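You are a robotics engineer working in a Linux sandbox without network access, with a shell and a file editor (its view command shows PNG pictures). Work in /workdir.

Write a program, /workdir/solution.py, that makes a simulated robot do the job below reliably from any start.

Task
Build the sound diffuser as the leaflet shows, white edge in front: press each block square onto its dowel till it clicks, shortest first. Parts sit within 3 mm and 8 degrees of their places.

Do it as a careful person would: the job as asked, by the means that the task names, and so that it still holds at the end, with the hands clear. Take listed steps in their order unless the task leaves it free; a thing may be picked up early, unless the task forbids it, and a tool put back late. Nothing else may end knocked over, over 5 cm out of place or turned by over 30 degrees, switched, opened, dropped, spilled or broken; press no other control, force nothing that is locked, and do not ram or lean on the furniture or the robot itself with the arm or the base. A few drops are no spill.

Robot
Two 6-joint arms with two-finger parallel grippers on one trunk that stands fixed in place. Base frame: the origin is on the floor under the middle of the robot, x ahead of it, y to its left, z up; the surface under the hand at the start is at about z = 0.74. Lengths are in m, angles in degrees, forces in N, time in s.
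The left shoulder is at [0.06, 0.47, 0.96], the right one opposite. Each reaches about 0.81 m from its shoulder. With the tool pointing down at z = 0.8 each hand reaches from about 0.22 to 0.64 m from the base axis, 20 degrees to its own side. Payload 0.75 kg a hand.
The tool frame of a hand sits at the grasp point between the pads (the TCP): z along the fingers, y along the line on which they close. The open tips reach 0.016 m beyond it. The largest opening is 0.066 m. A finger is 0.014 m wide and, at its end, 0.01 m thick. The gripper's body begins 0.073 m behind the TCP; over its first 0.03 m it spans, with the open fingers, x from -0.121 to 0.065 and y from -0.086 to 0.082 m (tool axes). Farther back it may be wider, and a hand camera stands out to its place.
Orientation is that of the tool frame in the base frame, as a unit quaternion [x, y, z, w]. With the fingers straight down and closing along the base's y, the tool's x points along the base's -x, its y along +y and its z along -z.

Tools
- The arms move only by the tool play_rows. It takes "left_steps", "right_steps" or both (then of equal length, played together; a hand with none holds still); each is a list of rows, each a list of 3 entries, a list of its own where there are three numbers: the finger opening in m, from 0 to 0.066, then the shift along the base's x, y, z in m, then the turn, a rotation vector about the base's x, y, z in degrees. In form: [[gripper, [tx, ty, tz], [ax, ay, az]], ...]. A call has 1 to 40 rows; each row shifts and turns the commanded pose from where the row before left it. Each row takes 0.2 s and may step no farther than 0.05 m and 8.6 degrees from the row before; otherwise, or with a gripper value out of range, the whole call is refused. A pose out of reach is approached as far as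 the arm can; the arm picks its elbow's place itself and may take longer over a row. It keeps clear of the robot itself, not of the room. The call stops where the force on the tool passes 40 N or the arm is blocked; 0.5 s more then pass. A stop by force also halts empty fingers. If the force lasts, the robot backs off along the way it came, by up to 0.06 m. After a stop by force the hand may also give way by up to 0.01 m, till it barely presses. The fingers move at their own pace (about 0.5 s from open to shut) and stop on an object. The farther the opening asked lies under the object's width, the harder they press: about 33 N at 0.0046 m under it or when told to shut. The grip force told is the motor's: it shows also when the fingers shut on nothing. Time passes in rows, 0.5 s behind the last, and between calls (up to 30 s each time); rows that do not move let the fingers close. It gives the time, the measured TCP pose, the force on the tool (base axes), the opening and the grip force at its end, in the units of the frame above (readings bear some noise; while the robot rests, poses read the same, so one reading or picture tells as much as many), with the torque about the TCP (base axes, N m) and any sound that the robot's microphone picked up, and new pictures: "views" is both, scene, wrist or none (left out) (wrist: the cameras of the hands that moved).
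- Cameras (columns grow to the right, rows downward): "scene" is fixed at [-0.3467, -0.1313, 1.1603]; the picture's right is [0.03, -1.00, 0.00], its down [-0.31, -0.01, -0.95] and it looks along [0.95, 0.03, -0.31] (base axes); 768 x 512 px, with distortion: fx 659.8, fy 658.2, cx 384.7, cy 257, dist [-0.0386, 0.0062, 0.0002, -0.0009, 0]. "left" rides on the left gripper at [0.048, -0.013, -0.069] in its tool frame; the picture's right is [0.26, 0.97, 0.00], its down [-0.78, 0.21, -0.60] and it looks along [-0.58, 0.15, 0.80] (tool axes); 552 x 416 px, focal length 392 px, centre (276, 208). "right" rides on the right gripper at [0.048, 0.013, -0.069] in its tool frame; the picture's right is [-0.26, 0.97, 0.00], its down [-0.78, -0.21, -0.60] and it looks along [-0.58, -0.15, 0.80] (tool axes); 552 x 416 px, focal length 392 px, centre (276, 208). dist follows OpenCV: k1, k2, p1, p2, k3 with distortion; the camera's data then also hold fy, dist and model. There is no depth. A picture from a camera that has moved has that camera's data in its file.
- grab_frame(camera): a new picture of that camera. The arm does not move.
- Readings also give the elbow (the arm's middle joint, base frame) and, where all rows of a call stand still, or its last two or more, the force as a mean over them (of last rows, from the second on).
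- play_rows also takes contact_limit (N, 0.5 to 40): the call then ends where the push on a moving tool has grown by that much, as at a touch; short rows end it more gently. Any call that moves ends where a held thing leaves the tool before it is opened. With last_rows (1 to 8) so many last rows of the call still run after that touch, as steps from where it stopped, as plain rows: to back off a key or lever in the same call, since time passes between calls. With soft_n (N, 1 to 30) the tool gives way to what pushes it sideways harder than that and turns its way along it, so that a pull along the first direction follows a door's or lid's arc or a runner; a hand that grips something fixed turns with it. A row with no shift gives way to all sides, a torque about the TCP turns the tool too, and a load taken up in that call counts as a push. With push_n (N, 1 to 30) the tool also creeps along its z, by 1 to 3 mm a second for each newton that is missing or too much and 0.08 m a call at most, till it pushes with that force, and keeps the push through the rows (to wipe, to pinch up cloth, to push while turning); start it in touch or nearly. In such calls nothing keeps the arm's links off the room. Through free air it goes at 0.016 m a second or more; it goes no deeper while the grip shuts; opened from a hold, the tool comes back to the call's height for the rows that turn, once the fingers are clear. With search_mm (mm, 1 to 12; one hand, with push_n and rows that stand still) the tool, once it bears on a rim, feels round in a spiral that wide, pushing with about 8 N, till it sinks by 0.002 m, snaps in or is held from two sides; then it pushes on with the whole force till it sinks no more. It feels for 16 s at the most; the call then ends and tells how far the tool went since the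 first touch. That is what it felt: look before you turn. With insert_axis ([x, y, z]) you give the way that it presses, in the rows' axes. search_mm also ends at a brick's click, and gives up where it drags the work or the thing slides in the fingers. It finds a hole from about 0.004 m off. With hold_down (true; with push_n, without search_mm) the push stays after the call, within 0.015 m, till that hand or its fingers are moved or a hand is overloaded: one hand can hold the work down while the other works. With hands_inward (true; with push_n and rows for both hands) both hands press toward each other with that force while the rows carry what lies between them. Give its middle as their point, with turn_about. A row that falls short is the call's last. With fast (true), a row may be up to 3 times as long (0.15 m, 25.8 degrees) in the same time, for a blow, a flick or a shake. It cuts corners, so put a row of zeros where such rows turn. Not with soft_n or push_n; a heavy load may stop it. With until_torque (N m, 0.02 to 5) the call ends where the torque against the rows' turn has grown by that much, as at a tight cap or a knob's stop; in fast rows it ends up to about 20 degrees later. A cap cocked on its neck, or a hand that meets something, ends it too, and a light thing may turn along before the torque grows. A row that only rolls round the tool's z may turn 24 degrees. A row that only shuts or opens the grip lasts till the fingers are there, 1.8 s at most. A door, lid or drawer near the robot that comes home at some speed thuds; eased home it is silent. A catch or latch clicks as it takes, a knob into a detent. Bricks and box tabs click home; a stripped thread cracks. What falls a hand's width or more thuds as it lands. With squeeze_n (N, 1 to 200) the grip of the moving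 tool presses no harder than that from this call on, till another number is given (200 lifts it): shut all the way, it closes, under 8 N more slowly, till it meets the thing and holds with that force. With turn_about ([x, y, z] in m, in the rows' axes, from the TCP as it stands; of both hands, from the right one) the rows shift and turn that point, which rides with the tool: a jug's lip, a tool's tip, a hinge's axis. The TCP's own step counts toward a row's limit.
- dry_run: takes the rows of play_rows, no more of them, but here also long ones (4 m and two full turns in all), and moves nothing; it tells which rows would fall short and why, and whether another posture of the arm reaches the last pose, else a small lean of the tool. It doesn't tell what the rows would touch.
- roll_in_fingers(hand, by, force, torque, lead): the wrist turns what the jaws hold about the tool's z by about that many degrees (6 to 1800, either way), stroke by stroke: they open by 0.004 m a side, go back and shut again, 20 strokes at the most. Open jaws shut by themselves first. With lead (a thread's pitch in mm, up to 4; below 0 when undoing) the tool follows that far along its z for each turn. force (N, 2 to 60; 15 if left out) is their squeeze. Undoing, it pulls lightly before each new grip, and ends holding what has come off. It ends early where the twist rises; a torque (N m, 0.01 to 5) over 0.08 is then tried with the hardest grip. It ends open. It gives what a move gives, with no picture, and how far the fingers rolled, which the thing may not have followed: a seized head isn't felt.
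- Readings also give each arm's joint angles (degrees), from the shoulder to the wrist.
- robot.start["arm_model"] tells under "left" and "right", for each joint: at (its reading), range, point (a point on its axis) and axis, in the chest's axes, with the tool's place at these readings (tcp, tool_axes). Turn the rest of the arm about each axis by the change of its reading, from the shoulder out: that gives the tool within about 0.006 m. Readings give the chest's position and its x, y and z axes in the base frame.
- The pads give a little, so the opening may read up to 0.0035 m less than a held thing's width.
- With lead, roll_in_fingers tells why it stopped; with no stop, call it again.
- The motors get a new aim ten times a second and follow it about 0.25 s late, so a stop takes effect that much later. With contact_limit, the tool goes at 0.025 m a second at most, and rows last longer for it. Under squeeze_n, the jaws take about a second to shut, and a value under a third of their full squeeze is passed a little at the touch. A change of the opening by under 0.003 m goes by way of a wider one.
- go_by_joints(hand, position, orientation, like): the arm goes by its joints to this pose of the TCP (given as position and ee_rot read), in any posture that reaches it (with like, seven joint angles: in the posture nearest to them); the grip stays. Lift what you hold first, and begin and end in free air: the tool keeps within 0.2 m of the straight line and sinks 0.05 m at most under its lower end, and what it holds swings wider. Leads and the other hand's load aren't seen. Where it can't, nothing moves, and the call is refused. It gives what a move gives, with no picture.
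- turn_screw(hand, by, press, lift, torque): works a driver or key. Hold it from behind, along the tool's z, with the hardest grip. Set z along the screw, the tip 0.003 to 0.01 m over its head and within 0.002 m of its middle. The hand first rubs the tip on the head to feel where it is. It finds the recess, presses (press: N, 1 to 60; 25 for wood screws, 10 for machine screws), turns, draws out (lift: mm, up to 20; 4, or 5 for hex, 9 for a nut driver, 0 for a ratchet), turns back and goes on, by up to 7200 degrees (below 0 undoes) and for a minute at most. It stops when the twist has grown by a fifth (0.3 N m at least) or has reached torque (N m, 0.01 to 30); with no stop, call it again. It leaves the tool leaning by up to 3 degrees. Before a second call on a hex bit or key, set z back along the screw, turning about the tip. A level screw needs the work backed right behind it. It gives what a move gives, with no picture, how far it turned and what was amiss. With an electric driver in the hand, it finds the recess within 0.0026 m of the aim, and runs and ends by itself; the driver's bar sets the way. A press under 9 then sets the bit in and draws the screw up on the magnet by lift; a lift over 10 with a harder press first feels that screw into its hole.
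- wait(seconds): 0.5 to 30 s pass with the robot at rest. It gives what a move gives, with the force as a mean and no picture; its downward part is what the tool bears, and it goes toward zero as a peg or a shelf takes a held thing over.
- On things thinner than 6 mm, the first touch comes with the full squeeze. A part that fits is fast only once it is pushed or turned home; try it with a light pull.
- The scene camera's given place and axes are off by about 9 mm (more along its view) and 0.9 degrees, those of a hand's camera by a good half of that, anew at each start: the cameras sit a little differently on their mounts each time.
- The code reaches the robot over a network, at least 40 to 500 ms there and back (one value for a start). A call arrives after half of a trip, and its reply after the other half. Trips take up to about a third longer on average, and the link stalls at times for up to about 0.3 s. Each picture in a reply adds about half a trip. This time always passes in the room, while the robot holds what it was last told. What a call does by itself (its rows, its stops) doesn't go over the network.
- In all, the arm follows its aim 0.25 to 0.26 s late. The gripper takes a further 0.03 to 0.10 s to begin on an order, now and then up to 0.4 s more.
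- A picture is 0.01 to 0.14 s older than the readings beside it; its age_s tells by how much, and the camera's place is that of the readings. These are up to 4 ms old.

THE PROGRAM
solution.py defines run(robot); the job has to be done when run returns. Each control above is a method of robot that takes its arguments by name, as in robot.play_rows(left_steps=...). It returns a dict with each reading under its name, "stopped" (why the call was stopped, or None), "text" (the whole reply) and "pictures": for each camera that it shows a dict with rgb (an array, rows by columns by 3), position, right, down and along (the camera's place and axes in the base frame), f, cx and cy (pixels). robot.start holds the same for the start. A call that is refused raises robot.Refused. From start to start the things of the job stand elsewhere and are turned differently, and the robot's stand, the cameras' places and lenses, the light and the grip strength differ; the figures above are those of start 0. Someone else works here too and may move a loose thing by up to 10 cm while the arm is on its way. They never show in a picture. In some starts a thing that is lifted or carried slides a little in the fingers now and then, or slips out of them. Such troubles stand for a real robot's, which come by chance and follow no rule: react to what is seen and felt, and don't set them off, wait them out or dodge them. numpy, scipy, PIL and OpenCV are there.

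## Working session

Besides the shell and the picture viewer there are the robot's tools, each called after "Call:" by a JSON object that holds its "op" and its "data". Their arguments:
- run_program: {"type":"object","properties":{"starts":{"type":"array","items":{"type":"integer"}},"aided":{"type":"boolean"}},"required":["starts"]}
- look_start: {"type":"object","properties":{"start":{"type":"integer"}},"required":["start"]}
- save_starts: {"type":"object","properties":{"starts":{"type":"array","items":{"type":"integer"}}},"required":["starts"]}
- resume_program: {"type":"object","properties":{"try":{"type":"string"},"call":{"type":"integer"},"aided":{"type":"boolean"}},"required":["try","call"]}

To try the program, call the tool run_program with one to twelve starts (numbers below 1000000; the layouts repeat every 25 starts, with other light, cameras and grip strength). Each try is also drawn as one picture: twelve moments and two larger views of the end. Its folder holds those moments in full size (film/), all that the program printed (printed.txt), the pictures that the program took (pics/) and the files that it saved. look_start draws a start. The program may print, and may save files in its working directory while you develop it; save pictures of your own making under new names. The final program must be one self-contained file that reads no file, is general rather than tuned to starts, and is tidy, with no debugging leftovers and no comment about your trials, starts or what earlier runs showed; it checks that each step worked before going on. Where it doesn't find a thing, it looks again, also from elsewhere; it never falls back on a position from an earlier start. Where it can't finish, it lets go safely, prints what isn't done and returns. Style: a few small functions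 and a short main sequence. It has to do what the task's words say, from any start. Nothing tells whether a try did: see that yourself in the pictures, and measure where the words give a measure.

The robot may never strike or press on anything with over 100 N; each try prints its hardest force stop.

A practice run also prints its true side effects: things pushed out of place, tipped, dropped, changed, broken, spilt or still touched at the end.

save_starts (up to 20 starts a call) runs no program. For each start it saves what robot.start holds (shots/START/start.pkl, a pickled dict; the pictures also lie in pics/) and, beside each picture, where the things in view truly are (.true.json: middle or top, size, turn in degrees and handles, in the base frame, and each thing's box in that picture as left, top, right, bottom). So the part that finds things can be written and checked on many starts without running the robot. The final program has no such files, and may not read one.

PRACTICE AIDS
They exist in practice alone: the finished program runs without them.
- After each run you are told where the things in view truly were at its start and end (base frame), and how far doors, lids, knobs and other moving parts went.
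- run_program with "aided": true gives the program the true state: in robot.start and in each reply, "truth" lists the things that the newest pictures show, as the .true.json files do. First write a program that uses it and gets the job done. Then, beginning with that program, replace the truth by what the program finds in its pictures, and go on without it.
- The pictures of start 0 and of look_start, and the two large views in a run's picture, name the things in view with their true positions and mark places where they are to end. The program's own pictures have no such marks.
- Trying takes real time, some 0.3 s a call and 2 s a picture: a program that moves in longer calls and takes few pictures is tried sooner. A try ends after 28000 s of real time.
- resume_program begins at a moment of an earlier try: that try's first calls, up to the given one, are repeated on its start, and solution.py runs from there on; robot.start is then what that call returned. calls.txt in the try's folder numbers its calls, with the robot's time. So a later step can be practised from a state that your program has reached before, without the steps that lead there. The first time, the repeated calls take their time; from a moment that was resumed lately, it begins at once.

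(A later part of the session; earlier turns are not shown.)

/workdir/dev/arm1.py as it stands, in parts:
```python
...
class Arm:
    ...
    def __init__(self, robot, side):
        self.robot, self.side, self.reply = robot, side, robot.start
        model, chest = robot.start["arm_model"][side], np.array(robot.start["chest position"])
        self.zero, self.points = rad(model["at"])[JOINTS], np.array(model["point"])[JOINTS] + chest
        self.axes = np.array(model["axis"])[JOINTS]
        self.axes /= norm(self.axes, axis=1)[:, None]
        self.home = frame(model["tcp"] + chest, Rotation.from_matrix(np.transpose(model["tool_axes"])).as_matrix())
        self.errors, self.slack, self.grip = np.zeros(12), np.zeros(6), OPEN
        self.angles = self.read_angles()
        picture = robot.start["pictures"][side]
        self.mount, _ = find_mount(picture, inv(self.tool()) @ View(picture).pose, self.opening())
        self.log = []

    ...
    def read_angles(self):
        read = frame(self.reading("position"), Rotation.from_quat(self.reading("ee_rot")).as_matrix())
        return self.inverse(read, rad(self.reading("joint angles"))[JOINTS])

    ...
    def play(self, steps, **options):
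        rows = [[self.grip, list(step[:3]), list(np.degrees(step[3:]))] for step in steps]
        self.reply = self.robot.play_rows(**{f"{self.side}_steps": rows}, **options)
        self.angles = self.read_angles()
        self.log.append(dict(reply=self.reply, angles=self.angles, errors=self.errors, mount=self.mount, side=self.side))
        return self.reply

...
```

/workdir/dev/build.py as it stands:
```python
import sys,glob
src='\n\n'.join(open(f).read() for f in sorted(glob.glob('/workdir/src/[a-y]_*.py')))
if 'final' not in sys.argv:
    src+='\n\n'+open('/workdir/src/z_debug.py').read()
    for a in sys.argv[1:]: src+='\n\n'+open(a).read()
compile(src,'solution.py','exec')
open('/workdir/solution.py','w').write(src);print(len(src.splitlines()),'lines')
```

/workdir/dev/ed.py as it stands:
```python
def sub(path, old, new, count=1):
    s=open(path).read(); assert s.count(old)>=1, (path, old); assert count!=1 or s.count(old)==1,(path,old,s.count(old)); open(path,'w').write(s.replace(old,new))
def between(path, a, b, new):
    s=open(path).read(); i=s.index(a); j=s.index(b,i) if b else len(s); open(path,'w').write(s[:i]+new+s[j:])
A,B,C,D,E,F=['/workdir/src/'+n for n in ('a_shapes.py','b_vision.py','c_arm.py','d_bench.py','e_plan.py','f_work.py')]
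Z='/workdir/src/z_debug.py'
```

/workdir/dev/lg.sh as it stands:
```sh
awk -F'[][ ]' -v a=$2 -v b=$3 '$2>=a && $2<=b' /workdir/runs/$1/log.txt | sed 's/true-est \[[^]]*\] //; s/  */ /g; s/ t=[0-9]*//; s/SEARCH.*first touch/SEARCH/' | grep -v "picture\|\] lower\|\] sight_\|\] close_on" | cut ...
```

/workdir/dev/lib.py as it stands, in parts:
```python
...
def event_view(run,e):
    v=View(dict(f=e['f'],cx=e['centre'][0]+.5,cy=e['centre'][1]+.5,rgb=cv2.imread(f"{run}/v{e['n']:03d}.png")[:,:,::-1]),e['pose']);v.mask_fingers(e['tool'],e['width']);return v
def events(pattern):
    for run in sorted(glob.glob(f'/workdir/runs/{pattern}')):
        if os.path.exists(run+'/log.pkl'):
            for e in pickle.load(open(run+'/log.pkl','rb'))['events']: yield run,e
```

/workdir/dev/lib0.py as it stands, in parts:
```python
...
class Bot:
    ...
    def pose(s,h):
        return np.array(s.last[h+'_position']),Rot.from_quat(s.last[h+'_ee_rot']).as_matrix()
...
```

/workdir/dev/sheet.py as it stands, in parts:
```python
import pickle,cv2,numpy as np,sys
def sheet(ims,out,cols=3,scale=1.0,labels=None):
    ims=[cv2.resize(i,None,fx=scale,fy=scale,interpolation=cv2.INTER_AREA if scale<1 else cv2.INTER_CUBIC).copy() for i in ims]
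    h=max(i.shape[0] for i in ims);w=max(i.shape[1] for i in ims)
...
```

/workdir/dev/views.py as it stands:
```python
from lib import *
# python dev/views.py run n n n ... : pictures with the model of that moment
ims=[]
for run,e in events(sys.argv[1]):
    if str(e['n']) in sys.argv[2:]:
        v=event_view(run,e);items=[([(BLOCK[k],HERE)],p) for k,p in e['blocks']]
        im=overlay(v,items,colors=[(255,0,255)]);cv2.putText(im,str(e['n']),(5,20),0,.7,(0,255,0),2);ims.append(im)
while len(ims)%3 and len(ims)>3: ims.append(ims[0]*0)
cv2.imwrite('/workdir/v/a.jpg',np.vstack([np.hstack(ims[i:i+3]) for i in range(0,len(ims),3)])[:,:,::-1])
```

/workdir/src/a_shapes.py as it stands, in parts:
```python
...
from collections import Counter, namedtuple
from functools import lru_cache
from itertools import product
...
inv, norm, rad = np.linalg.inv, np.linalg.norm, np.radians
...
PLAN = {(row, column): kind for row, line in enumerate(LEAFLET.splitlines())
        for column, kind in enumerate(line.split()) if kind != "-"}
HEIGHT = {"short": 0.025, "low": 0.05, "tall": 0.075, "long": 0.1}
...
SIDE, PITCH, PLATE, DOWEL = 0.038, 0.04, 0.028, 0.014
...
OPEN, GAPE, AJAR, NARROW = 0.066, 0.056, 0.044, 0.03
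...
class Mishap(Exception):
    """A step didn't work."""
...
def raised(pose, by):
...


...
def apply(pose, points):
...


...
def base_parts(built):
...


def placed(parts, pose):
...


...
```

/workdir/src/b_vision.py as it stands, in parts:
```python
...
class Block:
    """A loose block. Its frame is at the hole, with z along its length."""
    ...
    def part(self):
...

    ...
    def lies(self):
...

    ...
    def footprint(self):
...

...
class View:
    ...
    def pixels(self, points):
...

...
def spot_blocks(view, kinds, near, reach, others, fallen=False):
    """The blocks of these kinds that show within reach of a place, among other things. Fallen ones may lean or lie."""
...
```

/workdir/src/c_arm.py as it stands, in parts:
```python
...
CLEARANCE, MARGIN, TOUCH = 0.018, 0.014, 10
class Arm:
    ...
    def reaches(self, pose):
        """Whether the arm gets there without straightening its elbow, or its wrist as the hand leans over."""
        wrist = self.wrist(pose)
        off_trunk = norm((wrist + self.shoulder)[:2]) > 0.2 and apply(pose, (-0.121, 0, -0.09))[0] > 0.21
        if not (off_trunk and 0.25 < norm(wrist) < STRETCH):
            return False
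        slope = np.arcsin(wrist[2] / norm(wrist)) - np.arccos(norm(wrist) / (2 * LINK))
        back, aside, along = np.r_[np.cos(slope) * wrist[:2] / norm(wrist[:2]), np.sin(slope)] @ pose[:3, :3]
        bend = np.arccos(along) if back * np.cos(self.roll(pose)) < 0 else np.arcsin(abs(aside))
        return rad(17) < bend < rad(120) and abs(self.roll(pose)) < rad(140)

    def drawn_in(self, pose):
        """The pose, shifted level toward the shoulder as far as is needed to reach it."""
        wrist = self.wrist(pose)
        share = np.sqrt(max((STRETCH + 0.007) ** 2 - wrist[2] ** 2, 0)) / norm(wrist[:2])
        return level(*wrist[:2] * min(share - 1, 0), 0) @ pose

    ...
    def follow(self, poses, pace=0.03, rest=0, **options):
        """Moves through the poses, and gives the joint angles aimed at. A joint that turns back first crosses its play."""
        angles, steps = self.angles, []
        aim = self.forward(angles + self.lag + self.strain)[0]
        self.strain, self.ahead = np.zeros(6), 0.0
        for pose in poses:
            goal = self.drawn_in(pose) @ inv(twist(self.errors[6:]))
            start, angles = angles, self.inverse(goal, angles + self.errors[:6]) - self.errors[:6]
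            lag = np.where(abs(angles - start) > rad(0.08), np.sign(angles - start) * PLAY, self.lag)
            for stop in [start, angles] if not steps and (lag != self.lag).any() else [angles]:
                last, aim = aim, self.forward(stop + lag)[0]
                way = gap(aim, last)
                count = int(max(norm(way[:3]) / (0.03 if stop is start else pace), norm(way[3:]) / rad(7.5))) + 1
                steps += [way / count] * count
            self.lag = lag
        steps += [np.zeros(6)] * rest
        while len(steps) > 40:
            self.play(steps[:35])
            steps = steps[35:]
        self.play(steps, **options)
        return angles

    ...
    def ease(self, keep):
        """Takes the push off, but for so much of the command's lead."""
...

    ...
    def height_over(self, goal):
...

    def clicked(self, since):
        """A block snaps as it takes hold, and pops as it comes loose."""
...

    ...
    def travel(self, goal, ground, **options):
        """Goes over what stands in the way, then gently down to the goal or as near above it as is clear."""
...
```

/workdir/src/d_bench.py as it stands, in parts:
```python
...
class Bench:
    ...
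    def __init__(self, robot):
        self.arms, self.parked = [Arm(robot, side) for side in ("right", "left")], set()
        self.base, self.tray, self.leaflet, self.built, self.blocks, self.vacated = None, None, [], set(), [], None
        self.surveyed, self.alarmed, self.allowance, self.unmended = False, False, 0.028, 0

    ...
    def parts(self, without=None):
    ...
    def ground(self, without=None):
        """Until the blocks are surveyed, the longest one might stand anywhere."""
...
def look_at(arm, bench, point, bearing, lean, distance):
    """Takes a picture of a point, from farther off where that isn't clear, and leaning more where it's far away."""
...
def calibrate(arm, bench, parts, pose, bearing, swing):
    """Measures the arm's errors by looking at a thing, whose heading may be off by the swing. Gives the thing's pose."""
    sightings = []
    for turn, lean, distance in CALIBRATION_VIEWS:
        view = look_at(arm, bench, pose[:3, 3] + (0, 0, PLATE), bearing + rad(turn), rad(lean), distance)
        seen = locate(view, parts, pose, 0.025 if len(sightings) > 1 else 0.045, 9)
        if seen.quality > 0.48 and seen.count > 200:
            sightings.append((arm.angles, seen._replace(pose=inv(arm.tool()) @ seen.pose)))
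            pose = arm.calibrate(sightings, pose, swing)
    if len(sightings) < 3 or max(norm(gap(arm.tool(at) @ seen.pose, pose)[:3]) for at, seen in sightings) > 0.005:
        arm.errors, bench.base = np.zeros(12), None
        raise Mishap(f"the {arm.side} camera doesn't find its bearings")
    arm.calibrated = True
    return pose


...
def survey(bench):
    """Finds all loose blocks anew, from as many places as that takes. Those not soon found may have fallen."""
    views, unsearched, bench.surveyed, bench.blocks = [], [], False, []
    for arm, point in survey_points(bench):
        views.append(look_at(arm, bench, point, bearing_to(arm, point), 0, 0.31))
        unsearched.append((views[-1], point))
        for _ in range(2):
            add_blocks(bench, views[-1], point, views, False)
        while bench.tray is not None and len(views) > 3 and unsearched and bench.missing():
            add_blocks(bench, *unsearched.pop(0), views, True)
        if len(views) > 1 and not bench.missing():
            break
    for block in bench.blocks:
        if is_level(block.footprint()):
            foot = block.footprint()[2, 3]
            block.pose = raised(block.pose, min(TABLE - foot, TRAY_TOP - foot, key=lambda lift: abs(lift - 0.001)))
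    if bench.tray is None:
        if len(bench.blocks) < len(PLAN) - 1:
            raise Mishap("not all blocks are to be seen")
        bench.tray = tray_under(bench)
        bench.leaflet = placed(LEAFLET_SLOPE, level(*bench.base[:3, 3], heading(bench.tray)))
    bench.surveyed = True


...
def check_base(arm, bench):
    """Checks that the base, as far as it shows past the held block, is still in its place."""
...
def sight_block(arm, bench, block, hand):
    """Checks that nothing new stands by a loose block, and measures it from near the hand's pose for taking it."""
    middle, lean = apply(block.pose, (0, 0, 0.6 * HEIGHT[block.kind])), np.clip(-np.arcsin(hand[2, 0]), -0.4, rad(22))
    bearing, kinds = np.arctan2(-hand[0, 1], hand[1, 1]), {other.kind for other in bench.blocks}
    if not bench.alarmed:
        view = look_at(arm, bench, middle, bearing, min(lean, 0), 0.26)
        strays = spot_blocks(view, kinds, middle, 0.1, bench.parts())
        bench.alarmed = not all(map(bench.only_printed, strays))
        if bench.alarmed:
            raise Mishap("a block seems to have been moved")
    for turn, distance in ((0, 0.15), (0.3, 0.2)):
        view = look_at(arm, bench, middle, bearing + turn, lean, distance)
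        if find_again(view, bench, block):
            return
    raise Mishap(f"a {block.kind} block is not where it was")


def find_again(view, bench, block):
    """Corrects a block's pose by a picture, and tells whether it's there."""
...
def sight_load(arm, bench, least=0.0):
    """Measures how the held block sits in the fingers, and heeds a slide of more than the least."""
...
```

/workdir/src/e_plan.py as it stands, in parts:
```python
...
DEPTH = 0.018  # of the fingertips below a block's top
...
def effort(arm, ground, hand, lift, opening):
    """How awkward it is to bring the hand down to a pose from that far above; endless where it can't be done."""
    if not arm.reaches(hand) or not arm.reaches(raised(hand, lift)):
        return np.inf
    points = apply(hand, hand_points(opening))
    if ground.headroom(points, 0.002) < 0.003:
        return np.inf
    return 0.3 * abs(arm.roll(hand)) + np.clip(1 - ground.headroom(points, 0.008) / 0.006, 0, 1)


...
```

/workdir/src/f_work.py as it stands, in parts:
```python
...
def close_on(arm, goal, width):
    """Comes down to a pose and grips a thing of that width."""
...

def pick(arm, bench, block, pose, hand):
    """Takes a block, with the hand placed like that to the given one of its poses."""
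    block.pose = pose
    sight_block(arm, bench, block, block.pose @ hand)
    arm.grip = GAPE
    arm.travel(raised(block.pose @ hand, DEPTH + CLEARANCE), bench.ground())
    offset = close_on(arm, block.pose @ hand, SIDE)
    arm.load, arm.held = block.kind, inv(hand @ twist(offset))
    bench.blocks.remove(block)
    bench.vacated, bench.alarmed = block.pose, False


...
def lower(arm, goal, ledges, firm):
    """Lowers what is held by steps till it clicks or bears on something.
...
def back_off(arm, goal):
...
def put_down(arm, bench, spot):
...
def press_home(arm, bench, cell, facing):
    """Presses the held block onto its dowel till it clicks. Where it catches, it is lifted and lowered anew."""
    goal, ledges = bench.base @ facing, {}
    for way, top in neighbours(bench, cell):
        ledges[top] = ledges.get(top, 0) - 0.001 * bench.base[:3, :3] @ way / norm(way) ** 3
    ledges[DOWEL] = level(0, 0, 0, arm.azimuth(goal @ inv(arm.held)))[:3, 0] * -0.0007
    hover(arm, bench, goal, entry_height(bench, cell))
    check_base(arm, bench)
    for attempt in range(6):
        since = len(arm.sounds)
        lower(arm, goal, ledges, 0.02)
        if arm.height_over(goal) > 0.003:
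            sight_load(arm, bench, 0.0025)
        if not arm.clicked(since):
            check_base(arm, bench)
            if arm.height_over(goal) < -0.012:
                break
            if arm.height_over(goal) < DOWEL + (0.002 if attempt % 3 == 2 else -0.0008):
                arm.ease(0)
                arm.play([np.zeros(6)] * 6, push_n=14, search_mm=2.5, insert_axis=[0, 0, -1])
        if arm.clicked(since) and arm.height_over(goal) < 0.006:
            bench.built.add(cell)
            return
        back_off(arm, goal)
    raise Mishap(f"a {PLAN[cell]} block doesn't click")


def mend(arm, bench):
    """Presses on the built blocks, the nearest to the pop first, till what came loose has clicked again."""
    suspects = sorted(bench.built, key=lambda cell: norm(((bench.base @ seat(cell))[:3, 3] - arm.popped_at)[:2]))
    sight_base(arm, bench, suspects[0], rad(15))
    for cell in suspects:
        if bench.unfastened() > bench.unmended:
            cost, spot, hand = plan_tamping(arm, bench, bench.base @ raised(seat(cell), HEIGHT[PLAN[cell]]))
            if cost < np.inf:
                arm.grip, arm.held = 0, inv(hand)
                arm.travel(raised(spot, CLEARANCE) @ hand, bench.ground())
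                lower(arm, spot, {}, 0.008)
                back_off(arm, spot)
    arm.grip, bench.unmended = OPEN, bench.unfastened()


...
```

```bash
cd /workdir; sh dev/lg.sh 016_start2 398 425 150; grep -h -A1 "LIFTED" runs/022_start4/log.txt | cut -c1-120; grep -h -B4 "LIFTED" runs/022_start4/log.txt | sed 's/true-est \[[^]]*\] //; s/  */ /g' | cut -c1-150 | head -24
```

```text
[398] est [ 1.8 -2.2 3.5] [-1.4 -1.2 -0.3] F [ 9.7 -8.3 7. ] tilt 0 TRUE mid [-0. -0.1 -0. ] yaw 0
[399] est [-7.7 4.8 3.9] [-0.8 0.7 -0.7] F [ 4.2 -6.2 -6.4] tilt 0 TRUE mid [ 0.2 0.1 -0. ] yaw 0
[400] est [-5. 5.7 3.6] [-0.6 0.2 -0.1] F [-10.9 -4.6 2.9] tilt 0 TRUE mid [-0. -0.1 -0. ] yaw 0
[401] est [-3. 5.7 3.1] [-0.4 -0. 0.5] F [-17.9 -2.6 8.5] tilt 0 TRUE mid [-0. -0.1 -0. ] yaw 0
[402] est [-1.6 5.8 2.7] [ 0.1 -0. 0.7] F [-18.1 -2.1 14.4] tilt 0 TRUE mid [ 1.4 0.2 -0. ] yaw 0
[403] est [ 2.5 6.3 -0.7] [ 0.4 -0.6 0.9] F [-17.6 -2.1 15.6] tilt 0 TRUE mid [ 0.5 0.8 -0. ] yaw 0
[404] est [ 4.3 6. -2.3] [ 0.3 -0.8 0.9] F [-9.8 0. 17.2] tilt 0 TRUE mid [-0.5 1.1 -0. ] yaw -1
[405] est [ 1. 6.3 -2. ] [0.3 0.1 1. ] F [-1.8 -0.1 -2.1] tilt 0 TRUE mid [-1.1 0.3 -0. ] yaw -1
[406] SEARCH: [-0.0001, -0.0001, -0.0012]']
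[406] est [ 3.5 6.5 -3.2] [ 0.3 -1. -0.4] F [-5.9 -2.8 12.1] tilt 0 TRUE mid [-0. -0.1 -0. ] yaw 0
[407] est [ 3.5 6.5 -3.2] [ 0.3 -1. -0.4] F [-6.1 -3.1 11.1] tilt 0 TRUE mid [-0. -0.1 -0. ] yaw 0
[408] HEARD pop STOPPED None
[408] est [-0.1 7.2 -1. ] [ 0.1 -0.1 0.6] F [ 0.9 -2.1 -5.4] tilt 0 TRUE mid [-0.3 1.3 2. ] yaw 1
[409] HEARD snap STOPPED None
[409] est [ 0.4 6.8 -3.3] [ 0.2 -0.1 1.3] F [-3.6 -2.3 5.8] tilt 0 TRUE mid [ 0.5 0.8 -0. ] yaw 2
[409] leave_fast 
[409] release 
[411] relay 
[411] pick left long (423.6 222.4 749.0 y-45.0 t0.0) lean 16
[413] -> (418.1 228.8 749.8 y-45.1 t0.0) yaw 0.1 tilt 0
[418] put_down (445.9 4.4 749.0 y-45.1 t0.0)
[419] est [ 1.1 0.5 10.4] [ 0.7 0.3 -0.1] F [-10.7 0.8 -0.5] tilt 0
[419] -> fit q 0.96 n 212 (447.2 2.6 759.8 y-45.0 t0.5)
[419] -> held changed [ 1.1 -0.9 0.4] [-0.7 0.2 0.1]
[420] est [2.2 0.1 6.5] [0. 0.3 0. ] F [10.3 -0.8 -2.6] tilt 0
[421] est [ 1.1 -0.3 1.5] [-0.1 0.1 0. ] F [11.8 -0.8 -0.5] tilt 0
[422] est [ 3.4 -0.7 1.1] [-0.3 -0.7 -0.1] F [ 2.5 0.5 10.9] tilt 0
[422] release 
[79 t=202]  LIFTED 1.174133588434656 ['snap', 'snap', 'pop']
[79 t=202]  release 
--
[190 t=405]  LIFTED -0.4193309113335042 ['snap', 'snap', 'snap']
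[190 t=405]  release 
--
[311 t=616]  LIFTED 2.2524994901241824 ['snap', 'snap', 'pop']
[311 t=616]  release 
--
[493 t=966]  LIFTED 1.2480002273680402 ['snap', 'snap', 'pop']
[493 t=966]  release 
[76 t=198] est [-1. -0.5 3.5] [-0.1 0.3 -0.1] F [-10. 1. 1.8] tilt 0 TRUE mid [-0.5 0.5 2.5] yaw 0
[77 t=200] HEARD snap STOPPED None
[77 t=200] est [-0.8 -0.2 0.8] [ 0.2 0.2 -0.2] F [-3.7 0. 7.2] tilt 0 TRUE mid [-0.5 0.5 0.5] yaw 0
[79 t=202] HEARD pop STOPPED None
[79 t=202] LIFTED 1.174133588434656 ['snap', 'snap', 'pop']
--
[184 t=397] est [-1.4 0.1 2.5] [-0.1 0.7 0.1] F [ 1.6 -1.4 -1.9] tilt 2 TRUE mid [0.4 0.2 3. ] yaw 0
[185 t=400] HEARD snap STOPPED stopped in row 6 (right hand): it sank and bears again, or is held from two sides; the commanded pose is now the measur
[185 t=400] SEARCH ["right joints allow a turn about the tool's z of: [200.0, -140.0]", 'the right tool went since the first touch: [0.0016, 0.0004, -
[185 t=400] est [-0.4 -0.3 -0.5] [0.8 1.3 0.9] F [ 0. -0.9 2.2] tilt 1 TRUE mid [0.4 0.2 0. ] yaw 1
[190 t=405] LIFTED -0.4193309113335042 ['snap', 'snap', 'snap']
--
[307 t=612] est [-0.2 -0.2 1.5] [-0. -0.1 0. ] F [1.1 0.2 1.9] tilt 1 TRUE mid [-0.2 0.4 1.5] yaw 0
[308 t=613] HEARD snap STOPPED None
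[308 t=613] est [ 0.8 -0.1 0.1] [-0. -0.4 0.1] F [-4.3 0.6 6.2] tilt 0 TRUE mid [-0.2 0.4 0.5] yaw 0
[311 t=616] HEARD pop STOPPED None
[311 t=616] LIFTED 2.2524994901241824 ['snap', 'snap', 'pop']
--
[492 t=965] HEARD snap STOPPED stopped in row 6 (right hand): it sank and bears again, or is held from two sides; the commanded pose is now the measur
[492 t=965] SEARCH ["right joints allow a turn about the tool's z of: [190.0, -150.0]", 'the right tool went since the first touch: [0.0022, 0.0008, -
[492 t=965] est [-1.3 -1.5 -1.4] [-0.5 1.1 -0.3] F [ 4.8 -1.4 5. ] tilt 0 TRUE mid [ 0.9 -0.1 -0. ] yaw 0
[493 t=966] HEARD pop STOPPED None
[493 t=966] LIFTED 1.2480002273680402 ['snap', 'snap', 'pop']
```

```bash
cd /workdir/dev; python views.py 025_start5 36 37 38; cat lib.py | head -60; cat t_plan.py
```

```text
import sys,glob,pickle,json,time,os
sys.path.insert(0,'/workdir/dev')
from sheet import sheet
def source(): return '\n\n'.join(open(f).read() for f in sorted(glob.glob('/workdir/src/[a-y]_*.py')))
exec(compile(source(),'all_src','exec'))
np.set_printoptions(precision=2,suppress=True,linewidth=200)
def things(s):
    th={}
    for c in ['scene','left','right']:
        for t in json.load(open(f'/workdir/shots/{s}/pics/000_{c}.true.json'))['things']: th[tuple(t['centre'])]=t
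    return list(th.values())
def truth(s):
    T=things(s);b=[t for t in T if 'base' in t['name']][0]
    return level(*b['centre'][:2],TABLE,rad(b['yaw'])),[(t['name'].split()[0],level(*t['centre'][:2],TRAY_TOP,rad(t['yaw']))) for t in T if t['name'].split()[0] in HEIGHT]
class Rb:
    def __init__(s,n): s.start=pickle.load(open(f'/workdir/shots/{n}/start.pkl','rb'))
def overlay(view,items,scale=1,colors=[(255,0,255),(0,255,0),(255,255,0)]):
    im=cv2.resize(view.rgb,None,fx=scale,fy=scale,interpolation=cv2.INTER_CUBIC)
    for k,it in enumerate(items):
        parts,pose=it[:2];others=it[2] if len(it)>2 else ()
        P=apply(pose,view.edge_points(parts,pose,3)[0]);P=P[view.shows(P,others)]
        for u in view.pixels(P): im[int((u[1]+.5)*scale),int((u[0]+.5)*scale)]=colors[k%len(colors)]
    return im
def event_view(run,e):
    v=View(dict(f=e['f'],cx=e['centre'][0]+.5,cy=e['centre'][1]+.5,rgb=cv2.imread(f"{run}/v{e['n']:03d}.png")[:,:,::-1]),e['pose']);v.mask_fingers(e['tool'],e['width']);return v
def events(pattern):
    for run in sorted(glob.glob(f'/workdir/runs/{pattern}')):
        if os.path.exists(run+'/log.pkl'):
            for e in pickle.load(open(run+'/log.pkl','rb'))['events']: yield run,e
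from lib import *
import lib
# offline planner check on true layouts: python dev/t_plan.py mode starts...   (mode: plain, moved, fallen)
mode=sys.argv[1];out=[];G=lib.__dict__
def lean_of(p): return -np.degrees(np.arcsin(p[2,0]))
def f_pick(arm,b,k,pose,hand): b.blocks.remove(k);arm.load=k.kind;arm.held=inv(hand);out.append(f'{arm.side[0]}{lean_of(pose@hand):.0f}')
def f_put(arm,b,spot): b.blocks.append(Block(arm.load,spot));out[-1]+='>'+('' if is_level(spot) else 'L')+'%.0f,%.0f'%tuple(apply(inv(b.tray),spot[:3,3])[:2]*100)
def f_press(arm,b,cell,facing): b.built.add(cell);out[-1]=out[-1][1:]
def f_draw(arm,b,excess):
    room=apply(inv(b.tray),b.base[:3,3])[1]+TRAY_HALF;ok=plan_drawing(arm,b)[0]<np.inf and room>.01;d=min(max(min(excess,.04),excess-.035),room)
    if ok: b.base=level(*-b.tray[:3,1]*(d-.003))@b.base@level(0,0,0,rng.normal(0,.08))
    if not ok or totals(ways_to_build(arm,b,farthest_cell(b))).min()<np.inf: b.allowance=max(b.allowance,overreach(b)+.015)
    out.append('D%.0f'%(d*1000) if ok else 'noD')
G.update(pick=f_pick,put_down=f_put,press_home=f_press,release=lambda *a:0,sight_base=lambda *a:False,draw_base=f_draw,find_hole=lambda *a:0,mend=lambda *a:0)
for s in [int(a) for a in sys.argv[2:]] or range(25):
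    rng=np.random.default_rng(s);out.clear()
    t0=time.time();b=Bench(Rb(s%25));B,bl=truth(s%25);b.base=B;b.blocks=[Block(k,p) for k,p in bl];b.tray=tray_under(b);b.surveyed=True
    for kind,n in b.missing().items():
        for x,y in product((-.1035,-.0345,.0345),(-.1035,-.0345,.0345,.1035)):
            p=b.tray@level(x,y,.009)
            if abs(y-[-.1035,-.0345,.0345,.1035][list(HEIGHT).index(kind)])<.01 and b.missing() and all(norm(k.pose[:2,3]-p[:2,3])>.03 for k in b.blocks): b.blocks.append(Block(kind,p))
    b.leaflet=placed(LEAFLET_SLOPE,level(*B[:3,3],heading(b.tray)))
    when=rng.integers(0,15) if mode in('moved','fallen') else -1;mis=0
    b.base=b.base@level(*rng.normal(0,.003,2),0,rng.normal(0,.02))
    if mode=='base':
        for _ in range(500):
            r=rng.uniform(.03,.1);a=rng.uniform(0,7);n=level(r*np.cos(a),r*np.sin(a),0)@B@level(0,0,0,rng.uniform(-.35,.35));c=apply(inv(b.tray)@n,BOARD.corners)
            if c[:,0].min()>.13 and c[:,0].max()<.41 and c[:,1].min()>-.22 and apply(inv(b.leaflet[0][1])@n,BOARD.corners)[:,1].max()<.17: b.base=n;break
        out.append('[base %.0f,%.0f %.0f]'%(*(inv(b.tray)@b.base)[:2,3]*100,np.degrees(heading(inv(b.tray)@b.base))))
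    try:
        for _ in range(60):
            if len(b.built)==15: break
            if mode!='plain' and len(b.built)==when:
                when=-1;k=min(b.standing(PLAN[next_cell(b)]),key=lambda k:norm(k.pose[:3,3]-b.arms[0].shoulder));b.blocks.remove(k);g=b.ground()
                for _ in range(300):
                    r=rng.uniform(.02,.1 if mode=='moved' else .07);a=rng.uniform(0,7);p=k.pose[:3,3]+(r*np.cos(a),r*np.sin(a),0);t=apply(inv(b.tray),p)
                    on=abs(t[:2]).max()<.125;p[2]=TRAY_TOP if on else TABLE
                    n=Block(k.kind,level(*p,rng.uniform(0,7))@(lying(k.kind) if mode=='fallen' else HERE));c=n.corners()
                    if t[1]>-.19 and (on or abs(t[:2]).max()>.15) and g.headroom((c+c[:,None]).reshape(-1,3)/2+(0,0,.01),.003)>0: k=n;break
                b.blocks.append(k);out.append('[%s %.0f,%.0f]'%(k.kind,*apply(inv(b.tray),k.middle())[:2]*100))
            try: G['build_next'](b)
            except Mishap as m:
                mis+=1;out.append('M')
                if mis>2: raise
    except Mishap as m: out.append('FAIL '+str(m))
    print(s,len(b.built),' '.join(out) if len(b.built)<15 else [o for o in out if o[0] in '[DnM']+[sum('>' in o for o in out)],'%.0fs'%(time.time()-t0),flush=True)
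```

View /workdir/v/a.jpg

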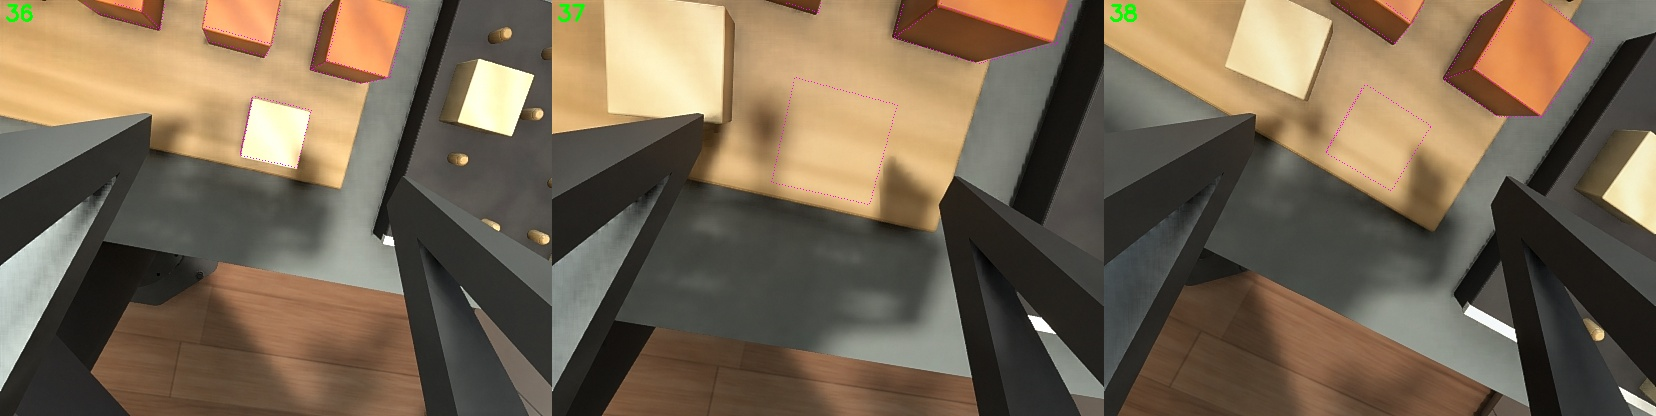

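```bash
cd /workdir; cp -r src src_v4; cd dev; python - <<'E'
from ed import *
sub(C,'''        self.angles = self.read_angles()
        picture =''','''        self.angles, self.failures = self.read_angles(), []
        picture =''')
sub(C,'norm((wrist + self.shoulder)[:2]) > 0.2 and','norm((wrist + self.shoulder)[:2]) > 0.225 and')
sub(C,'''    def drawn_in(self, pose):''','''    @contextmanager
    def trying(self, pose):
        """The hand's pose for a step is remembered if the step fails."""
        self.failures.append(pose)
        yield
        self.failures.pop()

    def has_given_up(self, pose):
        return sum(norm((pose - failed) * (1, 1, 1, 15)) < 0.35 for failed in self.failures) > 1

    def drawn_in(self, pose):''')
sub(C,'''"""Moves through the poses, and gives the joint angles aimed at. A joint that turns back first crosses its play."""''','''"""Moves through poses, and gives the joint angles aimed at. A joint that turns back first crosses its play."""''')
sub(A,'from functools import','from contextlib import contextmanager\nfrom functools import')
sub(E,'if not arm.reaches(hand) or not arm.reaches(raised(hand, lift)):','if not arm.reaches(hand) or not arm.reaches(raised(hand, lift)) or arm.has_given_up(hand):')
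sub(D,'''"""Measures the arm's errors by looking at a thing, whose heading may be off by the swing. Gives the thing's pose."""''','''"""Measures the arm's errors by looking at a thing, whose heading may be off by the swing. Gives its pose."""''')
sub(D,'''self.surveyed, self.alarmed, self.allowance, self.unmended = False, False, 0.028, 0''','''self.surveyed, self.glimpsed, self.alarmed, self.allowance, self.unmended = False, [], False, 0.028, 0''')
sub(D,'''    views, unsearched, bench.surveyed, bench.blocks = [], [], False, []
''','''    views, unsearched, bench.surveyed, bench.blocks, bench.glimpsed = [], [], False, bench.glimpsed, []
''')
sub(D,'''        view = look_at(arm, bench, middle, bearing + turn, lean, distance)
        if find_again(view, bench, block):
            return
''','''        view = look_at(arm, bench, middle, bearing + turn, lean, distance + HEIGHT[block.kind] * block.lies())
        if find_again(view, bench, block):
            return
    bench.glimpsed = spot_blocks(view, [block.kind], middle, 0.04, bench.parts(block), True)
''')
sub(F,'''    sight_block(arm, bench, block, block.pose @ hand)
    arm.grip = GAPE
    arm.travel(raised(block.pose @ hand, DEPTH + CLEARANCE), bench.ground())
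    offset = close_on(arm, block.pose @ hand, SIDE)
''','''    with arm.trying(pose @ hand):
        sight_block(arm, bench, block, block.pose @ hand)
        arm.grip = GAPE
        arm.travel(raised(block.pose @ hand, DEPTH + CLEARANCE), bench.ground())
        offset = close_on(arm, block.pose @ hand, SIDE)
''')
sub(F,'''    pick(arm, bench, block, pose, hand)
    put_down(arm, bench, spot)
''','''    pick(arm, bench, block, pose, hand)
    with arm.trying(spot @ hand):
        put_down(arm, bench, spot)
''')
between(F,'    for attempt in range(6):','def mend','''    for attempt in range(6):
        since = len(arm.sounds)
        lower(arm, goal, ledges, 0.02)
        if arm.height_over(goal) > 0.003 or not arm.clicked(since):
            sight_load(arm, bench, 0.0025)
        height = arm.height_over(goal)
        if not arm.clicked(since):
            check_base(arm, bench)
            if height < -0.012:
                break
            if 0.001 < height < DOWEL + (0.002 if attempt % 3 == 2 else -0.0008):
                arm.ease(0)
                arm.play([np.zeros(6)] * 6, push_n=14, search_mm=2.5, insert_axis=[0, 0, -1])
        if arm.clicked(since) and arm.height_over(goal) < 0.006:
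            bench.built.add(cell)
            return
        back_off(arm, goal)
        if height < 0.002:  # it was down, so that any pop was its own
            del arm.sounds[since:]
    raise Mishap(f"a {PLAN[cell]} block doesn't click")


''')
E
python - <<'E'
from lib import *
for RUN,ns in (('025_start5',(37,38,74,75,83,84)),('025_start9',(23,24))):
  for run,e in events(RUN):
    if e['n'] in ns:
        v=event_view(run,e);bl=[Block(k,p) for k,p in e['blocks']]
        c=min(bl,key=lambda b:norm(v.pixels(apply(b.pose,(0,0,.6*HEIGHT[b.kind])))-(276,138)))
        others=placed(base_parts(e['built']),e['base'])+[b.part() for b in bl if b is not c];t0=time.time()
        r=spot_blocks(v,[c.kind],apply(c.pose,(0,0,.6*HEIGHT[c.kind])),.04,others,True)
        print(e['n'],c.kind,[(b.lies(),round(b.quality,2),b.footprint()[:3,3]*1000) for b in r],round(time.time()-t0,1))
E
```

```text
37 short [] 5.8
38 short [] 4.9
74 low [(np.True_, np.float32(0.96), array([343.69, 145.22, 749.92]))] 5.0
75 low [(np.True_, np.float32(0.94), array([344.  , 145.35, 750.13]))] 4.2
83 low [(np.True_, np.float32(0.94), array([343.96, 145.19, 749.79]))] 4.7
84 low [(np.True_, np.float32(0.97), array([343.49, 145.25, 750.32]))] 4.1
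23 short [(np.False_, np.float32(0.94), array([384.37, -60.47, 748.27]))] 6.5
24 short [(np.False_, np.float32(0.94), array([384.  , -60.3 , 748.24]))] 5.7
```

```bash
cd /workdir/dev; (python t_plan.py plain 0 1 2 3 4 5 6 7 8 9 10 11 12 > /tmp/p1.txt &  python t_plan.py plain 13 14 15 16 17 18 19 20 21 22 23 24 > /tmp/p2.txt; wait); cat /tmp/p1.txt /tmp/p2.txt
```

```text
0 15 [1] 10s
1 15 [5] 14s
2 15 [3] 11s
3 15 [5] 17s
4 15 [4] 12s
5 15 ['D28', 10] 12s
6 15 [1] 7s
7 15 [4] 10s
8 15 ['D40', 6] 9s
9 15 [1] 8s
10 15 [1] 7s
11 15 [1] 8s
12 15 [9] 11s
13 15 [9] 16s
14 15 [10] 13s
15 15 [4] 12s
16 15 ['D40', 8] 14s
17 15 [1] 7s
18 15 [1] 7s
19 15 [1] 6s
20 15 [2] 11s
21 15 ['D40', 9] 11s
22 15 [7] 14s
23 15 ['D40', 6] 11s
24 15 [8] 12s
```

```bash
cd /workdir; python dev/build.py dev/x_topple.py
```

```text
1574 lines
```

Call:
{"op": "run_program", "data": {"starts": [12,9,6]}}

```text
start 12: the program ran to its end; ended at 2530 s after 1145 calls; force stops 0; side effects: none; picture: runs/026_start12/film.png
truly, at the start (base frame, m): diffuser base middle [0.546, -0.076, 0.761], turned -48.0 degrees; low block middle [0.337, 0.201, 0.774], turned -45.0 degrees; short block middle [0.289, 0.152, 0.761], turned -45.0 degrees; tall block middle [0.386, 0.25, 0.786], turned -45.0 degrees; short block middle [0.337, 0.103, 0.761], turned -45.0 degrees; long block middle [0.435, 0.298, 0.799], turned -45.0 degrees; low block middle [0.386, 0.152, 0.774], turned -45.0 degrees; long block middle [0.484, 0.25, 0.799], turned -45.0 degrees; short block middle [0.386, 0.054, 0.761], turned -45.0 degrees; tall block middle [0.435, 0.201, 0.786], turned -45.0 degrees; long block middle [0.532, 0.201, 0.799], turned -45.0 degrees; tall block middle [0.484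, 0.152, 0.786], turned -45.0 degrees; tall block middle [0.532, 0.103, 0.786], turned -45.0 degrees; low block middle [0.435, 0.103, 0.774], turned -45.0 degrees; short block middle [0.435, 0.006, 0.761], turned -45.0 degrees; low block middle [0.484, 0.054, 0.774], turned -45.0 degrees
truly, at the end (base frame, m): diffuser base middle [0.546, -0.076, 0.761], turned -49.0 degrees; low block middle [0.461, -0.071, 0.793], turned -138.0 degrees; short block middle [0.54, -0.161, 0.781], turned -49.0 degrees; tall block middle [0.514, -0.131, 0.806], turned 131.0 degrees; short block middle [0.604, -0.052, 0.781], turned -49.0 degrees; long block middle [0.57, -0.135, 0.818], turned -49.0 degrees; low block middle [0.544, -0.105, 0.793], turned -139.0 degrees; long block middle [0.574, -0.078, 0.818], turned -49.0 degrees; short block middle [0.487, -0.101, 0.781], turned -138.0 degrees; tall block middle [0.6, -0.108, 0.806], turned -139.0 degrees; long block middle [0.491, -0.044, 0.818], turned -139.0 degrees; tall block middle [0.547, -0.048, 0.806], turned -139.0 degrees; tall block middle [0.551, 0.008, 0.806], turned -49.0 degrees; low block middle [0.577, -0.022, 0.793], turned -49.0 degrees; short block middle [0.521, -0.018, 0.781], turned -49.0 degrees; low block middle [0.63, -0.082, 0.793], turned -49.0 degrees
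Trouble: a short block is not where it was
Trouble: a low block doesn't click
Trouble: a low block doesn't click
15 of 15 blocks are pressed on.

start 9: the program ran to its end; ended at 1437 s after 681 calls; force stops 0; side effects: none; picture: runs/026_start9/film.png
truly, at the start (base frame, m): diffuser base middle [0.591, -0.201, 0.761], turned -44.0 degrees; low block middle [0.337, 0.059, 0.774], turned -45.0 degrees; short block middle [0.288, 0.011, 0.761], turned -45.0 degrees; tall block middle [0.386, 0.108, 0.786], turned -45.0 degrees; short block middle [0.337, -0.038, 0.761], turned -45.0 degrees; long block middle [0.435, 0.157, 0.799], turned -45.0 degrees; low block middle [0.386, 0.011, 0.774], turned -45.0 degrees; long block middle [0.484, 0.108, 0.799], turned -45.0 degrees; short block middle [0.386, -0.087, 0.761], turned -45.0 degrees; tall block middle [0.435, 0.059, 0.786], turned -45.0 degrees; long block middle [0.532, 0.059, 0.799], turned -45.0 degrees; tall block middle [0.484, 0.011, 0.786], turned -45.0 degrees; tall block middle [0.532, -0.038, 0.786], turned -45.0 degrees; low block middle [0.435, -0.038, 0.774], turned -45.0 degrees; short block middle [0.435, -0.136, 0.761], turned -45.0 degrees; low block middle [0.484, -0.087, 0.774], turned -45.0 degrees
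truly, at the end (base frame, m): diffuser base middle [0.591, -0.202, 0.761], turned -44.0 degrees; low block middle [0.506, -0.203, 0.793], turned -44.0 degrees; short block middle [0.535, -0.231, 0.781], turned -134.0 degrees; tall block middle [0.59, -0.173, 0.806], turned -44.0 degrees; short block middle [0.592, -0.286, 0.781], turned -44.0 degrees; long block middle [0.533, -0.175, 0.818], turned 136.0 degrees; low block middle [0.591, -0.23, 0.793], turned -43.0 degrees; long block middle [0.62, -0.258, 0.818], turned -44.0 degrees; short block middle [0.561, -0.146, 0.781], turned -44.0 degrees; tall block middle [0.564, -0.259, 0.806], turned -44.0 degrees; long block middle [0.619, -0.201, 0.818], turned -44.0 degrees; tall block middle [0.648, -0.229, 0.806], turned -44.0 degrees; tall block middle [0.589, -0.117, 0.806], turned -44.0 degrees; low block middle [0.618, -0.144, 0.793], turned -44.0 degrees; low block middle [0.675, -0.2, 0.793], turned -44.0 degrees
15 of 15 blocks are pressed on.

start 6: the program ran to its end; ended at 1120 s after 596 calls; force stops 0; side effects: none; picture: runs/026_start6/film.png
truly, at the start (base frame, m): diffuser base middle [0.611, -0.168, 0.761], turned -34.0 degrees; low block middle [0.341, 0.071, 0.774], turned -47.0 degrees; short block middle [0.29, 0.023, 0.761], turned -47.0 degrees; tall block middle [0.391, 0.118, 0.786], turned -47.0 degrees; short block middle [0.338, -0.027, 0.761], turned -47.0 degrees; long block middle [0.441, 0.165, 0.799], turned -47.0 degrees; low block middle [0.388, 0.02, 0.774], turned -47.0 degrees; long block middle [0.488, 0.115, 0.799], turned -47.0 degrees; short block middle [0.385, -0.077, 0.761], turned -47.0 degrees; tall block middle [0.438, 0.068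, 0.786], turned -47.0 degrees; long block middle [0.536, 0.065, 0.799], turned -47.0 degrees; tall block middle [0.485, 0.017, 0.786], turned -47.0 degrees; tall block middle [0.533, -0.033, 0.786], turned -47.0 degrees; low block middle [0.435, -0.03, 0.774], turned -47.0 degrees; short block middle [0.432, -0.127, 0.761], turned -47.0 degrees; low block middle [0.482, -0.08, 0.774], turned -47.0 degrees
truly, at the end (base frame, m): diffuser base middle [0.612, -0.168, 0.761], turned -33.0 degrees; low block middle [0.695, -0.151, 0.793], turned -33.0 degrees; short block middle [0.562, -0.207, 0.781], turned -123.0 degrees; tall block middle [0.596, -0.229, 0.806], turned -123.0 degrees; short block middle [0.629, -0.251, 0.781], turned -34.0 degrees; long block middle [0.551, -0.152, 0.818], turned -34.0 degrees; low block middle [0.529, -0.185, 0.793], turned -33.0 degrees; long block middle [0.651, -0.218, 0.818], turned -33.0 degrees; short block middle [0.573, -0.118, 0.781], turned -33.0 degrees; tall block middle [0.606, -0.14, 0.806], turned -34.0 degrees; long block middle [0.64, -0.162, 0.818], turned -34.0 degrees; tall block middle [0.595, -0.085, 0.806], turned -34.0 degrees; tall block middle [0.673, -0.184, 0.806], turned -34.0 degrees; low block middle [0.618, -0.196, 0.793], turned -33.0 degrees; short block middle [0.662, -0.129, 0.781], turned -123.0 degrees; low block middle [0.628, -0.107, 0.793], turned -34.0 degrees
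15 of 15 blocks are pressed on.
```

```bash
cd /workdir; grep -n "MISHAP\|TOPPLE\|pop\|mend\|make_room\|-> .*goal\|shows_hole\|find_hole\|press_home\|> True\|> False" runs/026_start12/log.txt | sed 's/  */ /g; s/, dtype=float32//g; s/array//g' | cut -c1-150 | sed -n 1,45p
```

```text
51:[34 t=125] press_home (0, 2) short
81:[65 t=178] press_home (1, 0) short
118:[90 t=207] TOPPLE short
164:[138 t=359] press_home (3, 3) short
183:[150 t=378] make_room 
184:[150 t=378] find_hole 
186:[154 t=389] shows_hole 
187:[154 t=389] -> False [([116.4, 93.6, 59.1]), ([117.7, 94. , 59.1]), ([117.7, 93.8, 58.7]), ([118.3, 94.3, 60.3])]
189:[154 t=389] -> left goal (414.7 34.2 749.0 y-134.4 t0.0) lean -36 roll -71
223:[189 t=470] MISHAP a short block is not where it was
244:[212 t=538] press_home (3, 1) short
274:[240 t=587] press_home (0, 3) low
305:[269 t=635] press_home (0, 1) low
350:[308 t=700] TOPPLE low
395:[351 t=801] press_home (2, 2) low
426:[382 t=853] press_home (3, 0) low
715:[441 t=1025] MISHAP a low block doesn't click
782:[480 t=1105] press_home (3, 0) low
1065:[533 t=1281] MISHAP a low block doesn't click
1123:[556 t=1345] make_room 
1124:[556 t=1345] find_hole 
1126:[559 t=1373] shows_hole 
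1127:[559 t=1373] -> False [([74.7, 46.1, 26.5]), ([74.6, 45.8, 25.8]), ([73.9, 45. , 26.4]), ([75.6, 45.4, 26.3])]
1129:[559 t=1373] -> right goal (373.3 105.1 768.0 y75.6 t90.0) lean 25 roll 17
1154:[583 t=1417] make_room 
1155:[583 t=1417] find_hole 
1157:[586 t=1422] shows_hole 
1158:[586 t=1422] -> False [([81.8, 48.5, 24.4]), ([82.1, 48.6, 24.3]), ([81.9, 48.6, 24.4]), ([80.5, 47.8, 25.5])]
1160:[586 t=1422] -> left goal (461.3 81.9 749.0 y165.6 t0.0) lean 60 roll 42
1195:[624 t=1505] press_home (3, 0) low
1251:[673 t=1592] press_home (0, 0) tall
1308:[717 t=1664] TOPPLE tall
1379:[781 t=1828] press_home (1, 3) tall
1445:[837 t=1925] press_home (1, 1) tall
1489:[863 t=1957] make_room 
1490:[863 t=1957] find_hole 
1492:[866 t=1964] shows_hole 
1493:[866 t=1964] -> False [([34.2, 64.8, 61.3]), ([34.3, 65.4, 60.8]), ([33.9, 65.6, 60.7]), ([32.8, 60.3, 55.9])]
1495:[866 t=1964] -> left goal (508.0 129.5 749.0 y165.6 t0.0) lean 54 roll 31
1554:[923 t=2078] press_home (3, 2) tall
1582:[945 t=2105] TOPPLE long
1653:[1003 t=2267] press_home (1, 2) long
1719:[1054 t=2356] press_home (2, 3) long
1751:[1079 t=2386] make_room 
1752:[1079 t=2386] find_hole 
```

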